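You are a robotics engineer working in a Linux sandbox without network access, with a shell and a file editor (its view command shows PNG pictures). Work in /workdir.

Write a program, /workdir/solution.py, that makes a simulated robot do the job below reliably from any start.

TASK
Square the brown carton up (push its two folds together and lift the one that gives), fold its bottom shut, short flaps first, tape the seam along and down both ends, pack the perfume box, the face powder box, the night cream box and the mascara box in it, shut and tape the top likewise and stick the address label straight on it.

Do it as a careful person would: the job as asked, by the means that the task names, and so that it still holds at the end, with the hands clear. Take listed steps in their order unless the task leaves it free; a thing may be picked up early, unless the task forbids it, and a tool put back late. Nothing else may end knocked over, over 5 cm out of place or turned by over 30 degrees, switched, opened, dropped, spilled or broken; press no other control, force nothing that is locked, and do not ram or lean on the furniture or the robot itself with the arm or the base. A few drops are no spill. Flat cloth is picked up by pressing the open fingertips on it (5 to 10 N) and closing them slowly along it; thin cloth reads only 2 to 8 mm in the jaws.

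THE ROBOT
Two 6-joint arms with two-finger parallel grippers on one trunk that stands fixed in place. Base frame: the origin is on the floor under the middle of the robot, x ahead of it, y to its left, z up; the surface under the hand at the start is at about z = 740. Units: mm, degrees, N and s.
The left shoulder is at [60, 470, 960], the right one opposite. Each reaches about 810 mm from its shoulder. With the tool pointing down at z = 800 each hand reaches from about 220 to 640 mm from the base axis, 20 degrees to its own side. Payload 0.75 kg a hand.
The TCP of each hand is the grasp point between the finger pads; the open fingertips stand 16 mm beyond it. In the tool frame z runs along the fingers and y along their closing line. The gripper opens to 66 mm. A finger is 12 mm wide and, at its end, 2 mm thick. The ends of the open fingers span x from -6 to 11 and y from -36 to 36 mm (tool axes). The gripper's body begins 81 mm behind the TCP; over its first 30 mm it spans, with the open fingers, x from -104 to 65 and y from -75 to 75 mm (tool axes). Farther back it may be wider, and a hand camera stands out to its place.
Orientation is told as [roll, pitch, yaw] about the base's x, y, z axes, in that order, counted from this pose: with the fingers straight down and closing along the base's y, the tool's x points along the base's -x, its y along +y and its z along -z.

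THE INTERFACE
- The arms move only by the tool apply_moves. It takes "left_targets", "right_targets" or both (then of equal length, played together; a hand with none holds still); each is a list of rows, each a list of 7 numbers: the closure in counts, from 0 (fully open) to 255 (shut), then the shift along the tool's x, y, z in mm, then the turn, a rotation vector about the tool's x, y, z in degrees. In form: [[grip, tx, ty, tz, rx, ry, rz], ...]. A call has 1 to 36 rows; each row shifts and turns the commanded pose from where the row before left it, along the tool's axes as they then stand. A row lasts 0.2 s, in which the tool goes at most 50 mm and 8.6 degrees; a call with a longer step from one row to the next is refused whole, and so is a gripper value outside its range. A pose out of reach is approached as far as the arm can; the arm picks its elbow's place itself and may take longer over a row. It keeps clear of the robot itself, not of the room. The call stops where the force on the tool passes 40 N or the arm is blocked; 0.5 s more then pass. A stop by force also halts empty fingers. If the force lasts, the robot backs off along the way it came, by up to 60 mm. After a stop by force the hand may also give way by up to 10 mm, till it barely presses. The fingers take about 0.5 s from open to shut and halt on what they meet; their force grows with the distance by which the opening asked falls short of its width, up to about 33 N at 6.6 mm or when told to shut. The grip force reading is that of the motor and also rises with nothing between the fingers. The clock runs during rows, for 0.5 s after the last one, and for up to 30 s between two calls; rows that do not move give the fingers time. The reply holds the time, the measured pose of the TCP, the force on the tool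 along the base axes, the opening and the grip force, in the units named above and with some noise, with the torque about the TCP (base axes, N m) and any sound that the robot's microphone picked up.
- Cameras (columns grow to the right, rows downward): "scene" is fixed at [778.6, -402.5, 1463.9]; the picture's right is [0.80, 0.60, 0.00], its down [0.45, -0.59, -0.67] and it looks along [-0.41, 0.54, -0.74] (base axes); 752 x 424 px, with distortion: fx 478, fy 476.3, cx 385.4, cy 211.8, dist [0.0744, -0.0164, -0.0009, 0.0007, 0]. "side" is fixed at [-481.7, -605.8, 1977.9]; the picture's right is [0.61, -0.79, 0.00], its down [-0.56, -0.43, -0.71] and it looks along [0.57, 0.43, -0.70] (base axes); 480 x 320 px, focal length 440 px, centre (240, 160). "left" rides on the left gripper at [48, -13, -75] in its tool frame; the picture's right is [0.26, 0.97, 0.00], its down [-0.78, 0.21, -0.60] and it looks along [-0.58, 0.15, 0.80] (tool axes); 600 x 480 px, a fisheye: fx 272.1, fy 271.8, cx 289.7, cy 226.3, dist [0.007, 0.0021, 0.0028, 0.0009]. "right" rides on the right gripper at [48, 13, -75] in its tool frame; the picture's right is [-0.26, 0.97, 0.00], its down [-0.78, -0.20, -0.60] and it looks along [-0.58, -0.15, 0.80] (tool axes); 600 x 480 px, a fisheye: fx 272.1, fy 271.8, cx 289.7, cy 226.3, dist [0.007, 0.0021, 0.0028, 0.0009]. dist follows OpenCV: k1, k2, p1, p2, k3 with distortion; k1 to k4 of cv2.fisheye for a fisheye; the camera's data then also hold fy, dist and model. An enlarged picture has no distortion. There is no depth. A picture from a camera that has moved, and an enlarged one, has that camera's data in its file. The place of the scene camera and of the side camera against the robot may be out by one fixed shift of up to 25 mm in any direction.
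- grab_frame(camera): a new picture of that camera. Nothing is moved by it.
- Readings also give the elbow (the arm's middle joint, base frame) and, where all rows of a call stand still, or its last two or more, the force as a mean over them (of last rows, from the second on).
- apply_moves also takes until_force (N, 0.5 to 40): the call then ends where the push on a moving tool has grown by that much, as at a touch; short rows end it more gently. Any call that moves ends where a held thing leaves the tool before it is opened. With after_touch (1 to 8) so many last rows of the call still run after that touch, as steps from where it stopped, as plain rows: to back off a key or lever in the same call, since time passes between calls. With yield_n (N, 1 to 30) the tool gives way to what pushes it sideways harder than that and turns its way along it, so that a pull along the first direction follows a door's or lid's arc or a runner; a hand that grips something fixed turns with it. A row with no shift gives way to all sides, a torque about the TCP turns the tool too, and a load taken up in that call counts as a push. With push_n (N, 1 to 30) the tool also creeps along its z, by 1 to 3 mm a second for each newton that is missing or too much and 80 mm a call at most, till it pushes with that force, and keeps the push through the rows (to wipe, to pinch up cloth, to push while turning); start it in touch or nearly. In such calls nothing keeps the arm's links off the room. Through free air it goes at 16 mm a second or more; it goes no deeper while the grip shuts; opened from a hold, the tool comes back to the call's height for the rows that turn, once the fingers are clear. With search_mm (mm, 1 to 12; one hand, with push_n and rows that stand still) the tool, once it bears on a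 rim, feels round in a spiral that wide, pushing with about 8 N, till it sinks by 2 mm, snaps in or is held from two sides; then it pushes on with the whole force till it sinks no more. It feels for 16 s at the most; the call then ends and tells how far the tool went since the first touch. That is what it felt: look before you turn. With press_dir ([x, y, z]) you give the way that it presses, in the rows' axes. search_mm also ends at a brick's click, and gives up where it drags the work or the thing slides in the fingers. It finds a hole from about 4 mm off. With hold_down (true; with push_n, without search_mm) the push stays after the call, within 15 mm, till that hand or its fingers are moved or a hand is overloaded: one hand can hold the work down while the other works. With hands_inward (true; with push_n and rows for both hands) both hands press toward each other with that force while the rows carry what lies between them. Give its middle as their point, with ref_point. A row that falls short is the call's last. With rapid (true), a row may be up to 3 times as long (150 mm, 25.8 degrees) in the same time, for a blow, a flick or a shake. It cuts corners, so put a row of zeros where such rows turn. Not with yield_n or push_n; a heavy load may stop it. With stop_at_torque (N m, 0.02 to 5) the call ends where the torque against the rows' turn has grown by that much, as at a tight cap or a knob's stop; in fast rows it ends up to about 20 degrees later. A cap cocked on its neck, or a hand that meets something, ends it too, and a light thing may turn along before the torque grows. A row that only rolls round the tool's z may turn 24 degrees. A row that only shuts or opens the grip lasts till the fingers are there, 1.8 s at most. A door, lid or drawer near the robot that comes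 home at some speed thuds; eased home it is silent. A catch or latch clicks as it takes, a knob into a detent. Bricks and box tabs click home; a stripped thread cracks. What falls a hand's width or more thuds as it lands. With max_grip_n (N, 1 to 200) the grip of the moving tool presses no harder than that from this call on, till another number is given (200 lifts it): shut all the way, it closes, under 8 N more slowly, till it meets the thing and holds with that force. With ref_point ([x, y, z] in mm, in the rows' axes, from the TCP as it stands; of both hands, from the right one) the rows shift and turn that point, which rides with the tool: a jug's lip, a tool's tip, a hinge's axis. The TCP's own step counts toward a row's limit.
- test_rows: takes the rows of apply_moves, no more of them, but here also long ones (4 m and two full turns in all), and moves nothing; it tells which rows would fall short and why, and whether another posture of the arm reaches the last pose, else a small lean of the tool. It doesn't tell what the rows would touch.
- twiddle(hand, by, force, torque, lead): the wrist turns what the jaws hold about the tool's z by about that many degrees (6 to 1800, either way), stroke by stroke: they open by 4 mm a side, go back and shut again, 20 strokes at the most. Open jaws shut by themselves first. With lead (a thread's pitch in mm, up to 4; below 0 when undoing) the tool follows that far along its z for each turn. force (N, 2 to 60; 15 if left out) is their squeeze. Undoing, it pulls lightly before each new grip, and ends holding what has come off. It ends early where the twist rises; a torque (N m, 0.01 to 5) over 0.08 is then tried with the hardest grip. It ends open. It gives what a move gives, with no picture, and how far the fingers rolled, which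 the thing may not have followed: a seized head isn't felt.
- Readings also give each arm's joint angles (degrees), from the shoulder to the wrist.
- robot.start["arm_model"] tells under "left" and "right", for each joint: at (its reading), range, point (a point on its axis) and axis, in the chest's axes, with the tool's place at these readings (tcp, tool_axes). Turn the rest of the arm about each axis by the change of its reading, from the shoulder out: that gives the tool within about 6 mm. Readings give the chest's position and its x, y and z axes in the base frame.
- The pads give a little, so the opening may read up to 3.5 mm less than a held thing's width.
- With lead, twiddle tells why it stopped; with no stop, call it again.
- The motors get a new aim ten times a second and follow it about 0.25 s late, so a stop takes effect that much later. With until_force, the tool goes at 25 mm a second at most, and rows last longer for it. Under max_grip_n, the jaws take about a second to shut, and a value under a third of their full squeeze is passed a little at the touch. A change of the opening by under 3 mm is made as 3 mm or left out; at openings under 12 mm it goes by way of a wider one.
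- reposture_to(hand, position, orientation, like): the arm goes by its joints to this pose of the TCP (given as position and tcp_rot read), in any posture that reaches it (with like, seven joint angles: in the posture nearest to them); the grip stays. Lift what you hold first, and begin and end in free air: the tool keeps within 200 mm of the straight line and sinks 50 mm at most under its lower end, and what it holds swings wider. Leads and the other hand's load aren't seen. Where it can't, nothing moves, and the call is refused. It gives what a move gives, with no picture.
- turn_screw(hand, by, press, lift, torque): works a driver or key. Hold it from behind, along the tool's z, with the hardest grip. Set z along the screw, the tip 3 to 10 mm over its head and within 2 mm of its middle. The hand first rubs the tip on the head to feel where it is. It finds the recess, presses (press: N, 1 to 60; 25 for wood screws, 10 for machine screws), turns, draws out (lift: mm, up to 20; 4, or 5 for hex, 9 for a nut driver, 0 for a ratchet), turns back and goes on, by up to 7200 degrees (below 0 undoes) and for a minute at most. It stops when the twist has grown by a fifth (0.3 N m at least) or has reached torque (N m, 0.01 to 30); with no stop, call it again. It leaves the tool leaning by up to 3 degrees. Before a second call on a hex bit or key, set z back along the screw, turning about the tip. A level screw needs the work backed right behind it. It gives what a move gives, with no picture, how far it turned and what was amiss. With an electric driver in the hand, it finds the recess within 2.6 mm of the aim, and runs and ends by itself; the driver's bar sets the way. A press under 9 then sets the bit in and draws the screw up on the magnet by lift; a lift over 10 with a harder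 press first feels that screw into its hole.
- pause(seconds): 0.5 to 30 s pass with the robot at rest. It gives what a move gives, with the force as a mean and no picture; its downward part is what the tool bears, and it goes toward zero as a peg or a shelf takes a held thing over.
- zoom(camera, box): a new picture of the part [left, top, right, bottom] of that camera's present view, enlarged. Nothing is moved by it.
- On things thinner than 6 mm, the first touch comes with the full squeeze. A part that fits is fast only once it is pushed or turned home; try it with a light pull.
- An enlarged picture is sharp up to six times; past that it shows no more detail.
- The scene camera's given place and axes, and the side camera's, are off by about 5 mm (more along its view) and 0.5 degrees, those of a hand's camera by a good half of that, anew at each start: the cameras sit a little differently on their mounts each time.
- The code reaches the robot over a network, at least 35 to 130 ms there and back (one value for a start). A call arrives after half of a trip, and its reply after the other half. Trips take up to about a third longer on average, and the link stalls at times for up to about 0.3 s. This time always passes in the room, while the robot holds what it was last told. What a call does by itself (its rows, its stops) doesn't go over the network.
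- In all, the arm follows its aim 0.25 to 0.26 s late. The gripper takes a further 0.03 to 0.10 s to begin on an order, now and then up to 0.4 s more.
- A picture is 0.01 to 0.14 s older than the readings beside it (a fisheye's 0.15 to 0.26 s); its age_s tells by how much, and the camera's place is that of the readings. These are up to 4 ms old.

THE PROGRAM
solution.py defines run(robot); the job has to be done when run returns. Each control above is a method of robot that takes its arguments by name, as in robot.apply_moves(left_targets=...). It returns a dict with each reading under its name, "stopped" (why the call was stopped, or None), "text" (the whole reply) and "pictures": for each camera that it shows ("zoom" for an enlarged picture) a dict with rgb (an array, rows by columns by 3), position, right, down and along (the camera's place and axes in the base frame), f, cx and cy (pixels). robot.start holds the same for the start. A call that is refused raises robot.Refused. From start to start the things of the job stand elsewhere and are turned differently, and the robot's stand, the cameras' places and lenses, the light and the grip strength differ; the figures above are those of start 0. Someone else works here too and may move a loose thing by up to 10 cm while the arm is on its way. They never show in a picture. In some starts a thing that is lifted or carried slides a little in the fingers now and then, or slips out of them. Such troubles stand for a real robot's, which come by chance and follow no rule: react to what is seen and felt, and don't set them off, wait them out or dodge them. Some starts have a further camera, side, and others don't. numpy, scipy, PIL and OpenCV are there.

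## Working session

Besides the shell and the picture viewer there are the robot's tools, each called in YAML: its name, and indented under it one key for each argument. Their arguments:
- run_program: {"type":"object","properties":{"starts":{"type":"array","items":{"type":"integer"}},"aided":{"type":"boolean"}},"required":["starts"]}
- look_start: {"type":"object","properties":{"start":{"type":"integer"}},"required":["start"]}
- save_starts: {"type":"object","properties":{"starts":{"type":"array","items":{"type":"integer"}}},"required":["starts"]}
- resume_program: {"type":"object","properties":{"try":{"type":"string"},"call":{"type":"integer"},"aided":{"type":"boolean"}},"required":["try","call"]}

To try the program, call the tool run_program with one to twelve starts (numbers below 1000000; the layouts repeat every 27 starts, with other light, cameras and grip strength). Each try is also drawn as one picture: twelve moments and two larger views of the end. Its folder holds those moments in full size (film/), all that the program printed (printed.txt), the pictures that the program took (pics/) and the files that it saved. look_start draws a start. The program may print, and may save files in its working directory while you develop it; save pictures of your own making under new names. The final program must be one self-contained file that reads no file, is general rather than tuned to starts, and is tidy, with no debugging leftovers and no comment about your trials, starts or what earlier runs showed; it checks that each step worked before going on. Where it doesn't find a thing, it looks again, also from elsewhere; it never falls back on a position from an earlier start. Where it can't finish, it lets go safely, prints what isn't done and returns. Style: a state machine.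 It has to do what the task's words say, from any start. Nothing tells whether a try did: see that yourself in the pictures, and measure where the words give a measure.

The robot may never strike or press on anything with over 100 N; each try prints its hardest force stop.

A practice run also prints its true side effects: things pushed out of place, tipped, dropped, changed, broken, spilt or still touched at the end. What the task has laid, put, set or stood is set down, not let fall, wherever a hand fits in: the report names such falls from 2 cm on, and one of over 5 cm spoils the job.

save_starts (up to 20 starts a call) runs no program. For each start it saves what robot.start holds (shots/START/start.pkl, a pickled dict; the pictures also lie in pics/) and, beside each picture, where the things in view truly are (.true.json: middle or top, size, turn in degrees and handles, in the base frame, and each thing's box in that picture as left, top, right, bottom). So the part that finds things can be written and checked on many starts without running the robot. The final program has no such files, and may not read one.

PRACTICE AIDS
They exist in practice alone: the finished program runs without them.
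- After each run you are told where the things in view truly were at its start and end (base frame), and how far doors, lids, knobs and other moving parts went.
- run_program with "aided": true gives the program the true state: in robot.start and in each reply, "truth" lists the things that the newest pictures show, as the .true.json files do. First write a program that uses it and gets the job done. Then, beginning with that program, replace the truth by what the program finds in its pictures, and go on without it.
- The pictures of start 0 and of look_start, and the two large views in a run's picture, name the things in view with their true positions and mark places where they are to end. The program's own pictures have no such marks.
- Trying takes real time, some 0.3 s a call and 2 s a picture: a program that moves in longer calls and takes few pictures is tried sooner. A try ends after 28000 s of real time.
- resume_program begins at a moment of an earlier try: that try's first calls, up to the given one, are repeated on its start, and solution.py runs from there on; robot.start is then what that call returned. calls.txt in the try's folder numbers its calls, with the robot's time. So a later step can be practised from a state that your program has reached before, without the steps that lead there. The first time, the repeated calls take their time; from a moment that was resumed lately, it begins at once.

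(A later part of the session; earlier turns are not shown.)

```bash
cd /workdir; sed -n 1,470p dev/p_6job.py
```

```text
# ---------------------------------------------------------------- the job

TRIES = 5      # of one state
BACK_TO = {"find_things": "survey", "clear": "search_box", "square": "drag", "hold_short_flaps": "fold_short_flaps",
           "trap_short_flaps": "fold_short_flaps", "fold_long_flaps": "press_left_flap", "shut_lid": "press_left_flap",
           "start_tape": "put_gun_back", "run_tape": "put_gun_back", "check_tape": "press_left_flap", "pack": "search_box",
           "lay_label": "take_label"}
"""Where the job is taken up again after a state has failed, if not at that state."""


class Job:
    """The state machine: each state does one step, checks it and names the next state."""

    def __init__(self, robot):
        self.rig = Rig(robot)
        self.left, self.right = self.rig.arms
        self.room = Room(self.rig)
        self.scout = Scout(self.rig, self.room)
        self.state = self.again = "survey"
        self.troubles, self.strokes = Counter(), 0
        self.holding, self.taken = dict.fromkeys(self.rig.arms), {}
        self.boxes, self.sought, self.piles = {}, None, Counter()
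        self.to_do = ["square the carton up", "shut and tape its bottom", *["pack the " + name for name in PACKING],
                      "shut and tape its top", "stick the label straight on it"]

    def advance(self):
        state = self.state
        try:
            self.state = getattr(self, state)()
        except (Trouble, self.rig.robot.Refused) as why:
            print("%s: %s" % (state, why))
            self.troubles[state] += 1
            if state != "back_off":
                self.again = BACK_TO.get(state, state) if self.troubles[state] < TRIES else "give_up"
            self.state = "back_off" if self.troubles["back_off"] + self.troubles["give_up"] < 2 * TRIES else "done"

    def tick(self, step):
        self.to_do = [other for other in self.to_do if other != step]
        self.troubles.clear()

    def back_off(self):
        """After a step that failed, put a box or the carton back and get the hands off the work, unless they are needed."""
        for arm in self.rig.arms:
            name, held = self.holding[arm], arm.grip == SHUT and arm.width > 0.8
            if name == "gun" and held:
                self.rig.move(arm, arm.pose.shifted(max(TABLE + 330 - arm.pose.p[2], 0) * EZ), step=15)
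            elif name in self.taken and held:
                self.put_back(arm)
            elif name not in ("lid", "label"):
                if name in self.boxes:
                    self.note_box(self.boxes[name].at(place_of(arm.pose)))
                elif name:
                    self.room.blocks[name] = self.taken[name][1]
                self.holding[arm], self.room.carried[arm], arm.load = None, np.zeros((0, 4)), NO_LOAD
                if arm.pose.p[2] < TABLE + 260:
                    if arm.grip > 200:
                        self.rig.set_grip({arm: opening(arm.width + 14)})
                    ways = [way for way in (arm.pose.back(35), arm.pose.back(35).shifted(40 * EZ)) if arm.slack(way) > 3]
                    self.rig.move(arm, arm.goal, *ways, step=15)
        return self.again

    def put_back(self, arm):
        """Set what the hand holds down where it was taken."""
        name = self.holding[arm]
        hand, thing = self.taken[name]
        self.room.enter(arm, [from_above(hand, 50)], None, tuple(self.room.blocks)[1:])
        self.rig.move(arm, hand, step=6)
        self.let_go(arm, arm.width + 14, hand.back(45))
        self.room.blocks[name] = thing

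    def give_up(self):
        """Put the gun back, let go of the lid and get both hands clear."""
        self.put_gun_back()
        self.holding[self.right] = None
        self.back_off()
        return "finish"

    def finish(self):
        self.scout.park(*self.rig.arms)
        return "done"

    def take_up(self, arm, name, hand, height):
        """Lift the thing that the hand has gripped at this pose."""
        thing = self.room.blocks.pop(name)
        self.holding[arm], self.taken[name] = name, (hand, thing)
        self.room.carried[arm] = placed(hand.inv(), thinned(balls_of(getattr(thing, "blocks", [thing])), 18))
        self.rig.move(arm, hand.shifted(height * EZ), step=15)

    def let_go(self, arm, width, *ways, step=15):
        self.rig.set_grip({arm: opening(width)})
        self.holding[arm], self.room.carried[arm] = None, np.zeros((0, 4))
        self.rig.move(arm, *ways, step=step)

    # ---- finding out where things are

    def survey(self):
        self.room.blocks.update(things=Block(Pose((700, 0, TABLE)), (1000, 3000, 200)),
                                poster=Block(Pose((880, 0, 900)), (400, 3000, 400)), wall=wall_beyond(620))
        round_carton, beside = self.scout.survey()
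        self.flat, shares = calibrate(self.rig.arms, round_carton)
        print("flat", self.flat, shares.min())  # DEV
        for arm in self.rig.arms:
            arm.q_goal = arm.q + arm.offset
            if sum(s.arm is arm and share > 0.6 for s, share in zip(round_carton, shares)) < 6:
                raise Trouble("the pictures of the flat carton do not agree")
        self.sights = round_carton + beside
        for s in self.sights:
            s.place()
        return "find_things"

    def find_things(self):
        sights, blocks = self.sights, self.room.blocks
        edge, end = table_ends(sights)
        area = vec(edge + 8, end - 1080), vec(520, 1070)

        def sure(name, found, least):
            print(name, getattr(found[0], "place", found[0]), round(found[1], 2))  # DEV
            if found[1] < least:
                raise Trouble("the %s is not to be seen" % name)
            return found[0]

        self.gun = self.gun_home = lying(sure("tape gun", find_gun(sights, area), 0.3), GUN_Z)
        self.label = sure("label", find_label(sights, area), 0.25)
        known = {"carton": flat_carton(lying(self.flat)), "gun": gun_blocks(self.gun), "feeder": feeder_blocks(self.label)}
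        for name in BOXES:
            self.boxes[name] = sure(name, Box(name).found(sights, sum(known.values(), []), area), 0.5)
            known[name] = [self.boxes[name]]
        del blocks["things"], blocks["poster"]
        blocks.update(clutter=Clutter(sights, sum(known.values(), []), edge, end), gun=Group(known["gun"]),
                      feeder=Group(known["feeder"]), wall=wall_beyond(end))
        self.plan = Plan(self.rig, self.room, edge, self.flat, self.gun)
        blocks.update(self.boxes, carton=Group(known["carton"]))
        self.sights = []
        return "clear"

    def note_box(self, box):
        self.boxes[box.name] = self.room.blocks[box.name] = box

    @property
    def lies_flat(self):
        return "square the carton up" in self.to_do

    def search_box(self):
        """Look for the box last handled, round where it was and then all over the table; it may have fallen on its side."""
        blocks, name = self.room.blocks, self.sought
        last, then = self.boxes[name].foot.p, "clear" if self.lies_flat else "pack"
        others = [box for box in self.boxes.values() if box.name != name] + blocks["gun"].blocks + blocks["feeder"].blocks
        levels = [(TABLE, others + blocks["carton"].blocks)] + [(ON_FLAT, others)] * self.lies_flat
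        blocks[name] = Block(Pose(last), (260, 260, 100))
        near = [last], (last[:2] - 170, vec(340, 340))
        all_over = [(x, y, TABLE) for y in (-220, 50, 300, 500) for x in (400, 560)], (vec(self.plan.edge, -400), vec(480, 1080))
        sights = [] if self.lies_flat else self.scout.look_round([self.left], self.carton.p, ((15, 110),))
        if sights and self.note_packed(name, *sights):
            return then
        for targets, area in (near, all_over):
            for target in targets:
                arm = self.left if target[1] > 30 else self.right
                sights += self.scout.look_round([arm], target, ((10, 150), (35, 100), (35, -150)), 280)
            finds = [Box(name, z=z, tipped=tipped).found(sights, taken, area) for z, taken in levels for tipped in (False, True)]
            print("   search", name, *["%s %.2f" % (b.place.round(), s) for b, s in finds])  # DEV
            finds = [(box, share) for box, share in finds if box.z == TABLE or blocks["carton"].distance(box.foot.p) < 10]
            box, share = max(finds, key=lambda find: find[1] - 0.05 * find[0].tipped)
            if share > 0.5:
                self.note_box(box)
                return then
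        raise Trouble("the %s is not to be seen" % name)

    def measure_carton(self, sights, shape, guess, spread):
        """Fit the carton's shape to the pictures, and keep clear of it from now on."""
        x, share, error = fit(sights, shape, guess, spread, "card", (16, 10, 6, 3))
        print("   carton", x, round(share, 2), error)  # DEV
        if share < 0.75:
            x, share, error = fit(sights, shape, search_carton(sights, shape, guess), spread, "card", (16, 10, 6, 3))
            print("   carton searched", x, round(share, 2), error)  # DEV
        if share < 0.6 or error[:3].max() > 3:
            raise Trouble("the carton is not as it should be")
        self.room.blocks["carton"] = Group(shape(x))
        return x

    # ---- handling the boxes

    def reach_box(self, arm, box, paths, grip):
        """Go to the beginning of the best of these paths at a box and measure that anew; returns the path's number and the box."""
        but = (box.name, "table", "carton") if self.lies_flat else (box.name, "table")
        rank = self.room.enter(arm, [[box.foot @ pose for pose in path] for path in paths], grip, but)
        seen, share = box.fitted([self.scout.shot(arm)])
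        print("   box", box.name, seen.place - box.place, round(share, 2))  # DEV
        if share < 0.45:
            raise Trouble("the %s is not where it was" % box.name)
        self.note_box(seen)
        return rank, seen

    def take_box(self, arm, box, grips):
        """Pick a box up with the best of these grips; returns that one's number."""
        rank, box = self.reach_box(arm, box, [head_on(grip, 90) for grip in grips], OPEN)
        hand = box.foot @ grips[rank]
        self.rig.settle({arm: hand.back(38)})
        self.rig.move(arm, hand, step=10)
        self.rig.set_grip({arm: SHUT}, 12)
        self.check_held(arm, box)
        self.take_up(arm, box.name, hand, 50)
        return rank

    @staticmethod
    def check_held(arm, box):
        if not -6 < arm.width - box.size[1] < 3:
            raise Trouble("the %s is not in the %s hand" % (box.name, arm.name))

    def set_box(self, arm, box, grip, height=45.0):
        """Set the held box down so that it is this one."""
        hand = box.foot @ grip
        self.room.enter(arm, [from_above(hand, height)], None)
        self.rig.settle({arm: hand.shifted(0.25 * height * EZ)}, 2.0)
        self.rig.move(arm, hand.shifted(-EZ), step=5)
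        self.check_held(arm, box)
        self.let_go(arm, box.size[1] + 14, hand.back(25), hand.back(25).shifted((height - 15) * EZ))
        self.note_box(box)
        self.troubles.clear()

    def relay_place(self, box, lean):
        """Where on the flat carton the right hand can set a box so that the left one reaches it."""
        places = [place_of(lying(self.flat) @ lying((x, y, 0), 0)) * (1, 1, 0) + (0, 0, 90) for x in (-70, 0, 70) for y in range(-125, 126, 25)]
        return max((box.at(place, ON_FLAT) for place in places),
                   key=lambda b: min(self.right.slack(b.foot @ box_grip(b, lean)), self.left.slack(b.foot @ box_grip(b, 30, 180))))

    def turn_box(self, arm, box, paths):
        """Push a box round that lies too far off, or too near something, to be gripped as it is."""
        rank, box = self.reach_box(arm, box, paths, SHUT)
        self.pushed = [b for p, b in Plan.tried if p is paths[rank]][0]; print("   pushed to", self.pushed.place)  # DEV
        above, *hands = [box.foot @ pose for pose in paths[rank]]
        self.rig.settle({arm: above.shifted(-20 * EZ)})
        self.rig.move(arm, *hands, step=6)

    def fetch(self, box):
        """Take a box one step toward a place where it can wait: turn it, hand it over or set it there; returns the next state."""
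        left, right, self.sought = self.left, self.right, box.name
        room = {arm: self.plan.grip_room(arm, box) for arm in (left, right)}
        arm = left if room[left] > min(room[right], 6) else right
        if room[arm] < 0:
            arm = left if box.place[1] > 0 else right
        self.scout.park(right if arm is left else left)
        pushes = self.plan.pushes(arm, box) if room[arm] < 0 else []
        if pushes:
            self.count_stroke("the %s does not turn" % box.name)
            self.turn_box(arm, box, pushes)
            return "search_box"
        facing = bearing(arm, box.place) - box.place[2]
        ways = list(product(BOX_LEANS, sorted(box.turns, key=lambda turn: abs(wrap(turn - facing)))))
        if arm is right:
            ways = [way for way in ways if arm.slack(self.relay_place(box, way[0]).foot @ box_grip(box, way[0])) > 15]
        lean, _ = ways[self.take_box(arm, box, [box_grip(box, *way) for way in ways])]
        grip = box_grip(box, lean)
        self.set_box(arm, self.plan.waiting_place(box, grip) if arm is left else self.relay_place(box, lean), grip)
        return self.state

    def count_stroke(self, or_else):
        """Keep a step that is repeated till it has worked from going on for ever."""
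        self.strokes += 1
        if self.strokes % 14 == 0:
            raise Trouble(or_else)

    def clear(self):
        """Move the boxes that are in the way or out of the left hand's reach."""
        for box in sorted(self.boxes.values(), key=lambda box: (-box.z, -box.place[1])):
            if box.z > TABLE or min(self.plan.waiting_room(box)) < 3:
                return self.fetch(box)
        self.strokes = 0
        return "drag"

    # ---- squaring the carton up

    def drag(self):
        """Slide the flat carton to where there is room to square it."""
        sights = self.scout.look_round(self.rig.arms, (*self.flat[:2], TABLE), [(25, 110)], 320)
        place = max((find_flat(s) for s in sights), key=lambda found: found[2])[0]
        self.flat = self.measure_carton(sights, lambda x: flat_carton(lying(x)), turn_to_slit(sights, place), (10, 10, 5))
        stops = self.plan.drag_stops(self.flat)
        self.count_stroke("the flat carton does not follow the fingers")
        if np.abs((stops[-1] - stops[0]) * (1, 1, 3)).max() < 3 + self.strokes:
            self.strokes = 0
            return "square"
        self.stroke(self.flat, next((stop for stop in stops[1:] if np.abs((stop - self.flat) * (1, 1, 3)).max() > 18), stops[-1]))
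        return "drag"

    def stroke(self, start, end):
        """Press two fingertips on the flat carton and move it; a single one can only shift it."""
        rig, tracks = self.rig, {}
        offsets = {arm: drag_offset(arm, start, end) for arm in rig.arms}
        slack = {arm: min(map(arm.slack, dragging(arm, start, end, offsets[arm], 13))) for arm in rig.arms}
        if min(slack.values()) < 10:
            offsets, end = {max(slack, key=slack.get): np.zeros(3)}, vec(*self.plan.square[:2], start[2])
        for arm, offset in offsets.items():
            options = [dragging(arm, start, end, offset, lean) for lean in (13, 3)]
            tracks[arm] = options[self.room.enter(arm, [from_above(t[0], 40) + t[1:] for t in options], SHUT)]
        rig.move_all({arm: [track[0].shifted(4 * EZ)] for arm, track in tracks.items()}, 12)
        rig.play({arm: track[:1] * 3 + track[1:] + track[-1:] for arm, track in tracks.items()},
                 pushes={arm: [(-newtons * EZ, TIP) for newtons in (2, 4, 5)]
                         + [(5 * (unit(b.p - a.p) - EZ), TIP) for a, b in zip(track, track[1:])]
                         for arm, track in tracks.items()})
        print("   stroke", start, end, *[(arm.pose.p - track[-1].p, arm.force) for arm, track in tracks.items()])  # DEV
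        self.flat, self.room.blocks["carton"] = end, Group(flat_carton(lying(end)))
        rig.move_all({arm: [track[-1].shifted(d * EZ) for d in (4, 40)] for arm, track in tracks.items()}, 15)

    def square(self):
        """Push the carton's folds together and lift the right one, till its walls have been past square."""
        rig, frame, left, right = self.rig, lying(self.flat), self.left, self.right
        tips = dict(zip(rig.arms, FOLD_TIPS))
        harder = 1.3 if self.troubles["square"] else 1.0

        def hands(key=SQUARING[0], **where):
            return {arm: frame @ pose for arm, pose in zip(rig.arms, squaring(key, **where))}

        def tips_at(axis):
            return vec([(frame.inv() @ arm.pose @ tips[arm])[axis] for arm in rig.arms])

        def press(keys, least=0.0, **where):
            forces = {left: [(0, -max(harder * key[1], least), -3) for key in keys],
                      right: [(0, harder * key[1], -key[2]) for key in keys]}
            rig.play({arm: [hands(key, **where)[arm] for key in keys] for arm in rig.arms},
                     pushes={arm: [(frame.R @ force, tips[arm]) for force in forces[arm]] for arm in rig.arms})

        slack, outside = (2, 0, *SQUARING[0][2:]), hands(folds=(177, -176))
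        for arm, width in ((left, 0), (right, FOLD_JAWS)):
            self.room.enter(arm, [from_above(outside[arm]) + [hands(key)[arm] for key in SQUARING]], opening(width))
        rig.settle({arm: pose.shifted(14 * EZ) for arm, pose in outside.items()}, 1.5)
        rig.play({arm: sample(arm.goal, [pose] * 3, 4) for arm, pose in outside.items()},
                 pushes={arm: (-6 * EZ, tips[arm]) for arm in rig.arms})
        where = dict(rests=tips_at(2), folds=tips_at(1)[1] + vec(342, 0))
        if np.any(where["rests"] > (8, 13)):
            raise Trouble("a finger has landed on the carton")
        for newtons in (3, 5, 7, 9, 11, 13):
            rig.move(left, hands(**where)[left], step=2, push=(frame.R @ (0, -newtons, -3), CORNER))
            if np.ptp(tips_at(1)) < 345:
                break
        press(stepped([slack, SQUARING[0]], 8), newtons + 1, **where)
        print("   met", newtons, where, tips_at(1), tips_at(2))  # DEV
        if np.ptp(tips_at(1)) < 330:
            raise Trouble("a finger has slipped off its fold")
        where["folds"] = tips_at(1)
        press(stepped(SQUARING[:3], 6) + SQUARING[2:3], **where)
        print("   16", np.hypot(np.ptp(tips_at(1)), np.ptp(tips_at(2))) - np.ptp(where["folds"]), tips_at(2))  # DEV
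        press(stepped(SQUARING[2:4], 6) + SQUARING[3:4], **where)
        closer = np.ptp(where["folds"]) - np.hypot(np.ptp(tips_at(1)), np.ptp(tips_at(2)))
        print("   closer", closer, tips_at(2))  # DEV
        if not 5 < closer < 24:
            press(stepped([SQUARING[3], SQUARING[0], slack], 8), **where)
            raise Trouble("the carton did not give")
        press(stepped(SQUARING[3:], 5) + SQUARING[-1:], **where)
        print("   top", tips_at(1), tips_at(2))  # DEV
        self.overbend(frame, where["folds"][0])
        return "stand_up"

    def overbend(self, frame, fold):
        """Let the left hand take the carton over from above and press it far past square, so that it springs back to it."""
        rig, left, right = self.rig, self.left, self.right

        def press(keys):
            rig.play({left: [frame @ overbending(key, fold) for key in keys]},
                     pushes={left: [(frame.R @ (0, along, -down), TIP) for _, along, down, _ in keys]})

        rig.move(left, *[frame @ pose for pose in round_the_top(fold)], step=15)
        press(stepped([(104, 0, 0, 25), (104, 0, 0, 0), OVERBENDING[0]], 4))
        rig.move(right, right.goal.back(15), right.goal.back(60), step=10)
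        tell("R off")  # DEV
        press(stepped(OVERBENDING[:4], 5))
        print("   over", frame.inv() @ left.pose @ vec(10, 0, 16))  # DEV
        press(stepped(OVERBENDING[3:], 5))
        self.room.blocks["carton"] = Group(flat_carton(frame, 86))

    def stand_up(self):
        """Take the carton by its upper bottom flap and stand it on its top flaps."""
        rig, right = self.rig, self.right
        sights = self.scout.look_round(rig.arms, lying(self.flat) @ vec(0, 70, 70), [(30, 110), (50, 170, 30)], 320)
        x = self.measure_carton(sights, lambda x: carton_blocks(lying_middle(lying(x), x[3]), x[3], (x[4], 0, 0, 0)),
                                (*self.flat, 85, 0), (12, 12, 6, 15, 3))
        self.flat, shear = x[:3], x[3]
        if shear < 20:
            self.count_stroke("the carton springs back flat")
            return "drag"
        if shear < 70:
            raise Trouble("the carton has not stayed square")
        middle, grip = lying_middle(lying(x), shear), held_wall(shear) @ lifting_grip(x[4])
        hand = middle @ grip
        before = hand.shifted(45 * middle.R[:, 2])
        self.room.enter(right, [from_above(before, 50) + [hand, hand.shifted(130 * EZ)]], opening(36), ("carton", "table", "deck"))
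        rig.settle({right: before})
        rig.move(right, hand, step=10)
        rig.set_grip({right: SHUT})
        self.check_flap(right)
        self.take_up(right, "carton", hand, 130)
        self.carton = lying(self.plan.station, TABLE + ON_FLAPS)
        stood = self.carton @ grip
        self.room.enter(right, [from_above(stood, 90)], None)
        self.check_flap(right)
        tell('hanging')  # DEV
        rig.move(right, stood, step=8)
        self.let_go(right, 24, stood.shifted(50 * EZ))
        self.room.blocks["carton"] = Group(carton_blocks(self.carton))
        self.stance, self.shear, self.flaps = Pose(ON_FLAPS * EZ), shear, np.zeros(4)
        self.tick("square the carton up")
        return "crease_flaps"

    @staticmethod
    def check_flap(arm):
        print("   flap", arm.width)  # DEV
        if not 0.8 < arm.width < 7:
            raise Trouble("the flap is not in the %s hand" % arm.name)

    # ---- shutting the carton

    @property
    def turned(self):
        """Whether the carton has been turned over, so that its top flaps are the open ones."""
        return self.stance.p[2] < ON_FLAPS

    def see_carton(self, arms, views=((30, 110), (55, 170, 30)), down=()):
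        """Measure where the carton is and how its flaps stand, some of which should be down; returns the pictures."""
        down = np.isin(ALL_FLAPS, down)
        sights = self.scout.look_round(arms, self.carton @ (30 * EZ), views, 330)
        x = self.measure_carton(sights, lambda x: carton_blocks(lying(x) @ self.stance, x[3], x[4:], [90 * self.turned] * 4),
                                (*place_of(self.carton @ self.stance.inv()), self.shear, *np.where(down, 90, self.flaps)),
                                (10, 10, 5, 3, *np.where(down, 3, 12)))
        self.carton, self.shear, self.flaps = lying(x) @ self.stance, x[3], np.where(down, self.flaps, x[4:])
        check_carton(self)  # DEV
        if np.any(x[4:][down] < 80):
            raise Trouble("the flaps are not down")
        return sights

    def press(self, rows):
        """Play rows of a pose and a push of the fingertips, both in the carton's frame."""
        self.rig.play({arm: [self.carton @ pose for pose, _ in steps] for arm, steps in rows.items()},
                      pushes={arm: [(self.carton.R @ force, TIP) for _, force in steps] for arm, steps in rows.items()})

    def enter(self, arm, poses, grip):
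        """Go to the first of these poses of the carton's frame, so that the arm can follow them all."""
        self.room.enter(arm, [[self.carton @ pose for pose in poses]], grip)

    def enter_any(self, arm, path, choices, grip):
        """The same for the path of the first choice that suits the arm; returns that choice."""
        return choices[self.room.enter(arm, [[self.carton @ pose for pose in path(choice)] for choice in choices], grip)]

    def move(self, arm, *poses, **options):
        self.rig.move(arm, *[self.carton @ pose for pose in poses], **options)

    def push_flap(self, arm, hand, which, start, end, newtons):
        """Push a flap on, with as much force as it takes, while the other hand's grip bears the sideways push; returns the force."""
        holder = self.right if arm is self.left else self.left
        angles = [*np.linspace(start, end, int(abs(end - start) / 9) + 2), end]
        for leg in zip(angles, angles[1:]):
            tips = [self.carton @ hand(angle) for angle in np.linspace(*leg, 3)[1:]]
            way = self.carton.R @ into_flap(which, leg[1], 1.0)
            self.rig.play({arm: tips, holder: [holder.goal]},
                          pushes={arm: (newtons * way, TIP), holder: (newtons * way * (-1, -1, 0), holder.goal.inv() @ tips[-1] @ TIP)})
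            behind = arm.goal @ TIP - arm.pose @ TIP + (holder.pose.p - holder.goal.p) * (1, 1, 0)
            print(" %d:%.1f(%d,%d)" % (leg[1], newtons, (arm.goal @ TIP - arm.pose @ TIP) @ way, (holder.pose.p - holder.goal.p) @ way), end="")  # DEV
            newtons = np.clip(newtons + behind @ way / 6, -14, 14)
        return newtons

    @staticmethod
    def check_arrived(or_else, *arms):
        if any(arm.pose.gap(arm.goal)[0] > 14 for arm in arms):
            raise Trouble(or_else)

    def note_flaps(self, *angles):
        self.flaps = vec(angles)
        self.room.blocks["carton"] = Group(carton_blocks(self.carton, self.shear, angles, [90 * self.turned] * 4))

    def crease_flaps(self):
```

```bash
cd /workdir; sed -n 470,930p dev/p_6job.py
```

```text
    def crease_flaps(self):
        """Bend each short flap between the fingers; a push on them as they are would shear the carton flat."""
        rig, left = self.rig, self.left
        self.see_carton(rig.arms)
        for which in (NEAR, FAR):
            if self.flaps[which] > SPRUNG - 5:
                continue
            angles = np.r_[np.linspace(self.flaps[which], CREASED, 9), np.linspace(CREASED, SPRUNG, 4)]
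            grips = [creasing(which, angle, self.shear) for angle in angles]
            self.enter(left, [grips[0].back(55), *grips, grips[-1].back(55)], opening(40))
            self.move(left, grips[0], step=10)
            rig.set_grip({left: SHUT})
            self.check_flap(left)
            self.carton = lying(self.plan.station + (0, 0, (90 - self.shear) / 2), self.carton.p[2])
            self.move(left, grips[0], step=5, turn=2)
            self.press({left: [(grip, -2 * EZ) for grip in grips]})
            report(self, "creased")  # DEV
            self.let_go(left, 26, self.carton @ grips[-1].back(55))
            self.note_flaps(*np.where(np.arange(4) == which, SPRUNG, self.flaps))
        return "fold_short_flaps"

    def fold_short_flaps(self):
        """Fold both short flaps at once."""
        rig, left, right = self.rig, self.left, self.right
        self.see_carton(rig.arms)
        self.carton, self.shear = self.carton @ Pose(R=rot((self.shear - 90) / 2 * EZ)), 90.0
        hands = {left: (FAR, on_far_flap, OPEN), right: (NEAR, on_near_flap, SHUT)}
        keys = {}
        for arm, (which, hand, grip) in hands.items():
            start = self.flaps[which]
            self.enter(arm, from_above(hand(start, 22), 45) + [hand(a) for a in (start, 50, 105)], grip)
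            self.move(arm, hand(start, 22), step=15)
            keys[arm] = [(start, 8, 0), (start, 0, 0), *[(max(a, start), 0, n) for a, n in FOLDING]]
        rig.settle({arm: self.carton @ hand(self.flaps[which], 8) for arm, (which, hand, _) in hands.items()}, 1.5)
        self.press({arm: [(hand(angle, off), into_flap(which, angle, newtons)) for angle, off, newtons in stepped(keys[arm], 4)]
                    for arm, (which, hand, _) in hands.items()})
        report(self, "short")  # DEV
        self.flaps[[FAR, NEAR]] = HALF_OPEN
        return "hold_short_flaps"

    def hold_short_flaps(self):
        """Slide the left hand along till it has a finger on each short flap, which frees the right one."""
        left, right, back = self.left, self.right, 0.0
        holding = [(on_near_flap(100), vec(1, 0, -3.5))]

        def overlaps():
            edges = flap_edges(self.scout.shot(left), Pose(left.pose @ TIP, self.carton.R))
            print("   edges", edges)  # DEV
            return 35 - edges * (-1, 1)

        for _ in range(5):
            ahead = np.clip(np.nan_to_num(overlaps()[1] - 5), -20, 20)
            if abs(ahead) < 1.5:
                break
            self.press({left: [(on_far_flap(88, 0, back + t * ahead), -vec(np.sign(ahead), 0, 1)) for t in np.linspace(0, 1, 8)], right: holding})
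            back += ahead
        self.press({left: [(on_far_flap(92, 0, back), -down * EZ) for down in (1, 2, 3, 4)]})
        self.move(right, on_near_flap(92, 12), on_near_flap(92, 12).back(70), step=12)
        report(self, "R off")  # DEV
        if not np.all(np.abs(overlaps() - 5) < 9):
            raise Trouble("a short flap has come up")
        self.carton = self.carton.shifted(self.carton.R @ ((13 - back) * EX))
        self.see_carton([right], down=(FAR, NEAR))
        return "trap_short_flaps"

    def trap_short_flaps(self):
        """Fold the right flap far enough to keep the short ones down."""
        rig, left, right = self.rig, self.left, self.right
        start = self.flaps[RIGHT]

        def path(lean):
            return head_on(flap_grip(RIGHT, start, lean=lean), 65) + [flap_grip(RIGHT, angle, lean=lean) for angle in (38, TRAPPING)]

        self.lean = self.enter_any(right, path, (60, 55, 50, 45, 65, 70), opening(30))
        self.move(right, path(self.lean)[1], step=10)
        rig.set_grip({right: SHUT})
        self.check_flap(right)
        self.bend_right_flap(start, TRAPPING)
        report(self, "right 65")  # DEV
        self.check_flap(right)
        rig.move(left, left.goal.shifted(15 * EZ), left.goal.shifted(95 * EZ), step=12)
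        self.note_flaps(AJAR, 88, self.flaps[LEFT], 88)
        return "fold_long_flaps"

    def bend_right_flap(self, start, end):
        self.move(self.right, *[flap_grip(RIGHT, angle, lean=self.lean) for angle in np.linspace(start, end, 8)], turn=3)

    def reach_left_flap(self):
        """Bring the left hand up to the left flap; returns that flap's angle."""
        start = self.flaps[LEFT]
        self.enter(self.left, from_above(on_left_flap(start, 30), 45) + [on_left_flap(a) for a in (start, 50, 90)], SHUT)
        self.move(self.left, on_left_flap(start, 30), step=15)
        self.move(self.left, on_left_flap(start), step=5)
        return start

    def fold_long_flaps(self):
        """Fold the left flap down, while the right hand steadies the carton by the right one and makes way with it."""
        left, right = self.left, self.right
        start = self.reach_left_flap()
        newtons = self.push_flap(left, on_left_flap, LEFT, start, max(start, 30), 2.0 if self.turned else 5.0)
        report(self, "left")  # DEV
        self.check_arrived("the left flap does not give", left)
        self.bend_right_flap(TRAPPING, 38)
        self.push_flap(left, on_left_flap, LEFT, max(start, 30), 80, newtons)
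        self.press({left: [(on_left_flap(angle), -7 * EZ) for angle in (83, 87, 90)], right: [(self.carton.inv() @ right.goal, 0 * EZ)]})
        report(self, "left")  # DEV
        self.check_arrived("the left flap does not go down", left)
        self.flaps[LEFT] = HALF_OPEN
        self.carton = self.carton.shifted((right.pose.p - right.goal.p) * (1, 1, 0))
        self.let_go(right, 18, right.goal.back(70))
        report(self, "R out")  # DEV
        self.note_flaps(AJAR, 90, HALF_OPEN, 90)
        return "shut_lid"

    def press_left_flap(self):
        """Press the left flap down again, after the long flaps have been let go without tape on them."""
        self.see_carton(self.rig.arms, down=(FAR, NEAR))
        if self.flaps[LEFT] < 25:
            self.flaps[RIGHT] = AJAR
            return "trap_short_flaps"
        keys = stepped([(self.reach_left_flap(), 0), (90, 2), (90, 7)], 6)
        self.press({self.left: [(on_left_flap(angle), -newtons * EZ) for angle, newtons in keys]})
        return "shut_lid"

    def shut_lid(self):
        """Push the right flap down and hold both long flaps with the right hand."""
        rig, left, right = self.rig, self.left, self.right
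        along = self.enter_any(right, lambda x: [straddling(22, x).back(30)] + [straddling(a, x) for a in (22, 45, 70, 90)], (50, 35, 20), OPEN)
        self.move(right, straddling(22, along), step=12)
        keys = stepped([(22, 0), (45, 1), (70, 6), (90, 14), (90, 14)], 5)
        self.press({right: [(straddling(angle, along), -newtons * EZ) for angle, newtons in keys]})
        self.flaps[RIGHT] = max(self.flaps[RIGHT], HALF_OPEN)
        self.check_arrived("the flaps do not go down", right)
        rig.move(left, left.goal.back(20), left.goal.back(70), step=15)
        report(self, "held")  # DEV
        self.see_carton([left], ((30, 110), (55, 170, 30), (45, 60, -30)), ALL_FLAPS)
        self.holding[right] = "lid"
        return "take_gun"

    # ---- taping

    def note_gun(self, pose):
        self.gun, self.room.blocks["gun"] = pose, Group(gun_blocks(pose))

    def take_gun(self):
        """Grip the tape gun as it lies, roll it upright and see how it sits in the fingers."""
        rig, left = self.rig, self.left
        for _ in range(3):
            hands = [gun @ GUN_GRIP for gun in gun_rising(self.gun, self.plan.slide(self.gun)) + [gun_aloft(self.gun)]]
            self.room.enter(left, [from_above(hands[0], 110) + hands[1:]], opening(58), ("gun", "table", "clutter"))
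            place, share, _ = fit_gun([self.scout.shot(left)], place_of(self.gun))
            print("   gun", place - place_of(self.gun), round(share, 2))  # DEV
            if share > 0.5:
                break
            self.search_gun()
        else:
            raise Trouble("the tape gun does not stay in sight")
        self.note_gun(lying(place, GUN_Z))
        hands = [gun @ GUN_GRIP for gun in gun_rising(self.gun, self.plan.slide(self.gun)) + [gun_aloft(self.gun)]]
        rig.settle({left: hands[0].shifted(52 * EZ)})
        rig.move(left, hands[0], step=10)
        rig.set_grip({left: SHUT})
        self.check_gun()
        self.take_up(left, "gun", hands[0], 0)
        rig.play({left: hands[1:13]})
        left.load = GUN_LOAD
        rig.move(left, *hands[13:], step=18, turn=5)
        self.slip = np.zeros(6)
        self.see_gun()
        return "start_tape"

    def search_gun(self):
        sights = self.scout.look_round([self.left], self.gun @ vec(90, 0, 0), ((10, 150), (30, 100), (25, -150)), 330)
        place, share = find_gun(sights, (self.gun.p[:2] - 150, vec(450, 350)))
        if share < 0.3:
            raise Trouble("the tape gun is not to be seen")
        self.gun_home = lying(place, GUN_Z)
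        self.note_gun(self.gun_home)

    def has_gun(self):
        return 17 < self.left.width < 34

    def check_gun(self):
        if not self.has_gun():
            raise Trouble("the tape gun is not in the hand")

    @property
    def gun_grip(self):
        """The hand's pose on the gun; making up for all of its cocking would pry the fingers open."""
        return slipped(np.r_[self.slip[:5], np.clip(self.slip[5], -4, 4)])

    def see_gun(self):
        """Measure how the gun sits in the fingers."""
        self.check_gun()
        sight, hand, best = self.scout.shot(self.left), self.left.pose, (0.5, self.slip)
        for turn, shift in product((0, -8, 8, -16, 16), (0, 4, -4)):
            x, share, _ = fit([sight], lambda x: gun_reds(hand @ slipped(x).inv()), self.slip * (1, 0, 1, 0, 1, 1) + (0, 0, shift, 0, turn, 0),
                              (3, 0.7, 3, 1.2, 6, 4), "reddish", (10, 6, 3, 2), 4.0, "not reddish")
            if share > best[0]:
                best = share, x
            if share > 0.82:
                break
        self.slip = best[1]; self.share = best[0]

    def roll(self, *keys, step=5.0):
        """Take the gun's roller through these keys, keeping it on the seam; returns where it has got to."""
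        left = self.left
        for *place, along, up in keys:
            self.move(left, gun_at(*place).shifted(self.steering * EY) @ self.gun_grip, step=step, turn=3,
                      push=(self.carton.R @ (along, 0, up), self.gun_grip.inv() @ ROLLER))
            self.see_gun()
            reached, meant = (self.carton.inv() @ hand @ slipped(self.slip).inv() @ ROLLER for hand in (left.pose, left.goal))
            self.steering = np.clip(0.4 * self.steering - 0.6 * (reached - meant)[1], -8, 8)
            gunrep(self, vec(*place, along, up).round())  # DEV
        return reached

    def start_tape(self):
        """Lay the tape up the near end and onto the lid; it rips off the roll as it is laid."""
        rig, left = self.rig, self.left
        self.room.enter(left, [[self.carton @ gun_at(*key) @ self.gun_grip for key in TAPING]], None, ("carton", "table", "clutter"))
        self.see_gun()
        self.steering = 0.0
        rig.heard.clear()
        self.move(left, gun_at(*TAPING[1]) @ self.gun_grip, step=12)
        rig.settle({left: left.goal}, 1.5)
        self.roll(*UP_THE_END, *ONTO_THE_LID)
        if rig.heard["rip"] < 2 or rig.heard["snap"]:
            raise Trouble("the tape has not caught")
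        return "run_tape"

    def run_tape(self):
        """With the right hand beside the seam, lay the tape along it and down the far end, and cut it."""
        rig, left, right = self.rig, self.left, self.right
        self.holding[right] = None
        rig.move(right, right.goal.shifted(15 * EZ), step=5)
        self.move(right, beside_seam().shifted(15 * EZ), beside_seam().shifted(10 * EZ), step=15)
        self.press({right: [(beside_seam().shifted(up * EZ), -newtons * EZ) for up, newtons in stepped([(10, 0), (0, 0), (0, 18)], 3)]})
        self.roll(*ALONG_THE_SEAM, step=7)
        self.roll(*OVER_THE_EDGE, step=4)
        for depth in range(18, 90, 7):
            if self.roll((ENDS, LID - depth, *OVER_THE_EDGE[-1][2:]), step=3)[2] < LID - LEG + 5:
                break
        self.roll(*CUTTING)
        self.move(left, gun_at(ENDS + 40, LID + 60, 60) @ self.gun_grip, step=15)
        print("   heard", rig.heard)  # DEV
        rig.move(right, right.goal.shifted(20 * EZ), right.goal.shifted(20 * EZ).back(60), step=12)
        return "put_gun_back"

    def put_gun_back(self):
        """Roll the gun down onto its side where it was found."""
        rig, left, gun = self.rig, self.left, self.gun_home
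        then = "take_gun" if self.holding[self.right] else "check_tape"
        if self.holding[left] != "gun":
            return then
        self.see_gun()
        guns = [gun_aloft(gun)] + gun_rising(gun, self.plan.slide(gun))[::-1]
        paths = [[off_the_table(pose @ self.gun_grip.toward(GUN_GRIP, share)) for pose in guns] for share in (0, 0.5, 1)]
        hands = paths[self.room.enter(left, paths, None, ("table", "clutter"))]
        rig.move(left, hands[1].shifted(10 * EZ), *hands[2:8], step=18, turn=5)
        left.load = NO_LOAD
        rig.play({left: hands[8:]})
        self.let_go(left, 50, hands[-1].shifted(80 * EZ))
        self.note_gun(gun)
        return then

    def check_tape(self):
        """See whether the tape runs all the way; if not, the seam is taped again."""
        sights = self.see_carton(self.rig.arms, down=ALL_FLAPS)
        sights += self.scout.look_round([self.left], self.carton @ vec(LENGTH / 2, 0, 20), ((50, 50, 150),), 200)
        near_end, seam, far_end = np.split(tape_shown(sights, self.carton, LEG - 10), (4, -4))
        if seam.any():
            self.flaps[:] = 90
        if near_end.all() and seam.all() and far_end.all():
            self.tick("shut and tape its " + ("top" if self.turned else "bottom"))
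        elif self.troubles["check_tape"] < 2 or not seam.any():
            raise Trouble("the tape does not run all the way")
        return "take_label" if self.turned else "tip_over"

    # ---- turning the carton over and packing it

    def tip_over(self):
        """Take the carton between both hands and lay it on its far end."""
        rig = self.rig
        self.see_carton(rig.arms, ((30, 110),))
        start = place_of(self.carton)
        frames = [lying(start + share * (self.plan.turning - start)) @ tipping(share) for share in np.linspace(0, 1, 33)]
        along = next((x for x in (-57, -48, -39) if self.left.entries([frames[0] @ tongs(self.left, 35, x)])), -30)
        for arm in rig.arms:
            self.room.enter(arm, [[frames[0] @ tongs(arm, 22, along), *[frame @ tongs(arm, 0, along) for frame in frames[::4]]]], opening(48))
        rig.settle({arm: frames[0] @ tongs(arm, 8, along) for arm in rig.arms}, 1.5)

        def carry(steps):
            rig.play({arm: [frame @ tongs(arm, off, along) for frame, off, _ in steps] for arm in rig.arms},
                     pushes={arm: [(-arm.side * newtons * frame.R[:, 1], TIP) for frame, _, newtons in steps] for arm in rig.arms})

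        carry([(frames[0], *key) for key in stepped([(8, 0), (0, 0), (0, 12)], 4)])
        print("   tongs", [frames[0].inv() @ arm.pose @ TIP for arm in rig.arms])  # DEV
        if abs(np.linalg.norm(self.left.pose @ TIP - self.right.pose @ TIP) - WIDTH - 2 * CARD) > 12:
            raise Trouble("the carton is not between the hands")
        carry([(frame, 0, 12) for frame in frames + frames[-1:]])
        print("   tongs", [frames[-1].inv() @ arm.pose @ TIP for arm in rig.arms])  # DEV
        carry([(frames[-1], *key) for key in stepped([(0, 12), (0, 0), (22, 0)], 4)])
        self.stance = righting(0)
        self.carton = lying(self.plan.turning) @ self.stance
        self.note_flaps(0, 0, 0, 0)
        return "set_upright"

    def set_upright(self):
        """Take the carton by a top flap and stand it on its bottom."""
        rig, left = self.rig, self.left
        self.see_carton(rig.arms, ((30, 110), (45, 170, 30)))
        start, grip = place_of(self.carton @ self.stance.inv()), righting_grip(self.flaps[LEFT])
        hands = [lying(start + share * (self.plan.station - start)) @ righting(share) @ grip for share in np.linspace(0, 1, 33)]
        self.room.enter(left, [[hands[0].back(50), *hands[::4]]], opening(40))
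        rig.move(left, hands[0], step=10)
        rig.set_grip({left: SHUT})
        self.check_flap(left)
        rig.play({left: hands})
        self.check_flap(left)
        self.stance = Pose(ON_BOTTOM * EZ)
        self.carton = lying(self.plan.station) @ self.stance
        self.move(left, grip, push=(-2 * EZ, TIP))
        report(self, "upright")  # DEV
        self.note_flaps(*self.flaps)
        self.spread_flaps()
        return "pack"

    def spread_flaps(self):
        """Bend both long flaps outward, to make room for the hand; the left hand has hold of the left one."""
        left, right, start = self.left, self.right, self.flaps[RIGHT]
        self.enter(right, from_above(spreading(start, 18), 55) + [spreading(angle) for angle in (start, WIDE, SPREAD)], SHUT)
        self.move(right, spreading(start, 18), step=12)
        self.move(right, spreading(start), step=4)
        self.push_flap(right, spreading, RIGHT, start, SPREAD, -5.0)
        report(self, "right out")  # DEV
        self.press({left: [(righting_grip(angle), -2 * EZ) for angle in np.linspace(self.flaps[LEFT], SPREAD - 10, 18)]})
        report(self, "left out")  # DEV
        easing = np.linspace(0, 1, 10)
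        self.press({left: [(righting_grip(angle), 0 * EZ) for angle in SPREAD + easing * (WIDE - SPREAD)],
                    right: [(spreading(SPREAD + t * (WIDE - SPREAD), 12 * t), 0 * EZ) for t in easing]})
        self.move(right, spreading(WIDE, 12).shifted(50 * EZ), step=12)
        self.let_go(left, 30, self.carton @ righting_grip(WIDE).back(70))
        self.note_flaps(WIDE, 0, WIDE, 0)

    def pack(self):
        """Put the next box into the carton."""
        name = self.sought = next((name for name in PACKING if name in self.boxes), None)
        if name is None:
            return "crease_flaps"
        box, along = self.boxes[name], PACKING[name][0]
        if not self.piles:
            self.see_carton(self.rig.arms)
        if self.plan.packing_room(box) < -3:
            self.count_stroke("there is no room to take the " + name)
            return self.fetch(box)
        foot = self.carton @ Pose((along, 0, FLOOR + max(self.piles[along], 17 - box.size[2] / 2)))
        self.take_box(self.left, box, [packing_grip(box, turn) for turn in box.turns])
        self.set_box(self.left, box.at(place_of(foot), foot.p[2]), packing_grip(box), self.carton.p[2] + 135 - foot.p[2])
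        if not self.note_packed(name, self.scout.shot(self.left)):
            raise Trouble("the %s is not in the carton" % name)
        return "pack"

    def note_packed(self, name, sight):
        """Whether the picture shows this box inside the carton; if so, it is ticked off."""
        box, inside = self.boxes[name], self.carton @ level((-85, -55), (170, 110), 4.0, 0)
        shown = sight.shows(box.colour, inside) * (sight.pick(sight.hidden, sight.project(inside)) == 0)
        print("   inside", name, round(16 * shown.sum() / box.size[0] / box.size[1], 2))  # DEV
        if 4.0 ** 2 * shown.sum() < 0.5 * box.size[0] * box.size[1]:
            return False
        self.piles[PACKING[name][0]] += box.size[2]
        del self.boxes[name], self.room.blocks[name]
        self.tick("pack the " + name)
        return True

    # ---- the label

    def see_label(self):
        """Measure where the label hangs off its feeder, which may have been moved."""
        middle = vec(*self.label[:2], LABEL_Z)
        sights = self.scout.look_round([self.right], middle, ((15, 150), (30, 100)), 230)
        place, share, _ = fit_label(sights, self.label)
        print("   label", place - self.label, round(share, 2))  # DEV
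        if share < 0.4:
            sights += self.scout.look_round([self.right], middle, ((10, 150), (35, 100), (35, -150), (35, 40)), 300)
            place, share = find_label(sights, (middle[:2] - 170, vec(340, 340)))
        if share < 0.25:
            raise Trouble("the label is not to be seen")
        self.label = place
        self.room.blocks["feeder"] = Group(feeder_blocks(place))

    def take_label(self):
        """Pinch the edge of the label that stands off the feeder, and peel it up."""
        rig, right = self.rig, self.right
        if self.holding[right]:
            return "lay_label"
        self.see_label()
        label = lying(self.label, LABEL_Z)
        ways = [(lean, *way) for way in product((0, 20, -20), (1, -1)) for lean in (18, 26)
                if right.entries(dense([self.carton @ LABEL_PLACE @ hand for hand in labelling(*way)]))]
        paths = [[*head_on(label @ label_grip(*way), 50), label @ label_grip(*way, 45)] for way in ways]
        rank = self.room.enter(right, paths, opening(24), ("feeder",))
        self.label_way, (_, hand, lifted) = ways[rank][1:], paths[rank]
        rig.settle({right: hand.back(25)})
        rig.move(right, hand, step=6)
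        rig.set_grip({right: SHUT})
        rig.move(right, hand.shifted(10 * EZ), step=3)
        rig.move(right, lifted, step=6)
        self.holding[right], self.room.carried[right] = "label", placed(hand.inv(), balls_of([Block(label, LABEL)]))
        return "lay_label"

    def lay_label(self):
        """Lay the label's far edge on the lid, press it on with the left hand and slide the right one out."""
        rig, left, right = self.rig, self.left, self.right
        high, over, down, out = labelling(*self.label_way)
        self.enter(right, [LABEL_PLACE @ hand for hand in (high, over, down, out)], None)
        rig.settle({right: self.carton @ LABEL_PLACE @ over})
        held = right.pose @ label_grip(0, *self.label_way).inv()
        sights = self.scout.look_round([left], held.p, ((20, 60), (25, 120)), 220)
        x, share, _ = fit(sights, lambda x: [Block(held @ lying(x, 0), LABEL)], (0, 0, 0), (4, 4, 10), "white", (12, 6, 3), 3.0, "not white")
        print("   label in hand", x, round(share, 2))  # DEV
        if share < 0.3:
            self.holding[right] = None
            raise Trouble("the label is not in the hand")
        place = LABEL_PLACE @ lying(x, 0).inv()
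        rig.settle({right: self.carton @ place @ over})
        self.move(right, place @ down, step=3)
        self.enter(left, [on_label(-10, height) for height in (60, 0)], opening(36))
        self.dab(-10)
        self.let_go(right, 6, self.carton @ place @ out, step=4)
        return "press_label"

    def dab(self, along):
        """Press the label on with both left fingertips."""
        left = self.left
        self.rig.move(left, left.goal.shifted(max(self.carton.p[2] + LID + 28 - left.goal.p[2], 0) * EZ), step=5)
        self.rig.settle({left: self.carton @ on_label(along, 12)}, 1.5)
        self.press({left: [(on_label(along, height), -newtons * EZ) for height, newtons in stepped([(12, 0), (0, 0), (0, 10)], 4)]})

    def press_label(self):
        for along in (2, 14):
            self.dab(along)
        self.move(self.left, on_label(along, 50), step=10)
        return "check_label"

    def check_label(self):
        goal = self.carton @ LABEL_PLACE
        self.scout.park(self.right)
        sights = self.scout.look_round([self.left], goal.p, ((15, 60), (20, 130)), 220)
        place, share, _ = fit_label(sights, place_of(goal), goal.p[2], (14, 7, 3))
        print("   label on lid", place - place_of(goal), round(share, 2)); labelrep(self, "end")  # DEV
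        if share < 0.6 or abs(place[2] - place_of(goal)[2]) > 5:
            raise Trouble("the label does not lie straight on the lid")
        self.tick("stick the label straight on it")
        return "finish"


def run(robot):
    job = Job(robot)
    while job.state != "done":
        job.advance()
    print("Not done: " + "; ".join(job.to_do) if job.to_do else "The carton is packed, taped and labelled.")
```

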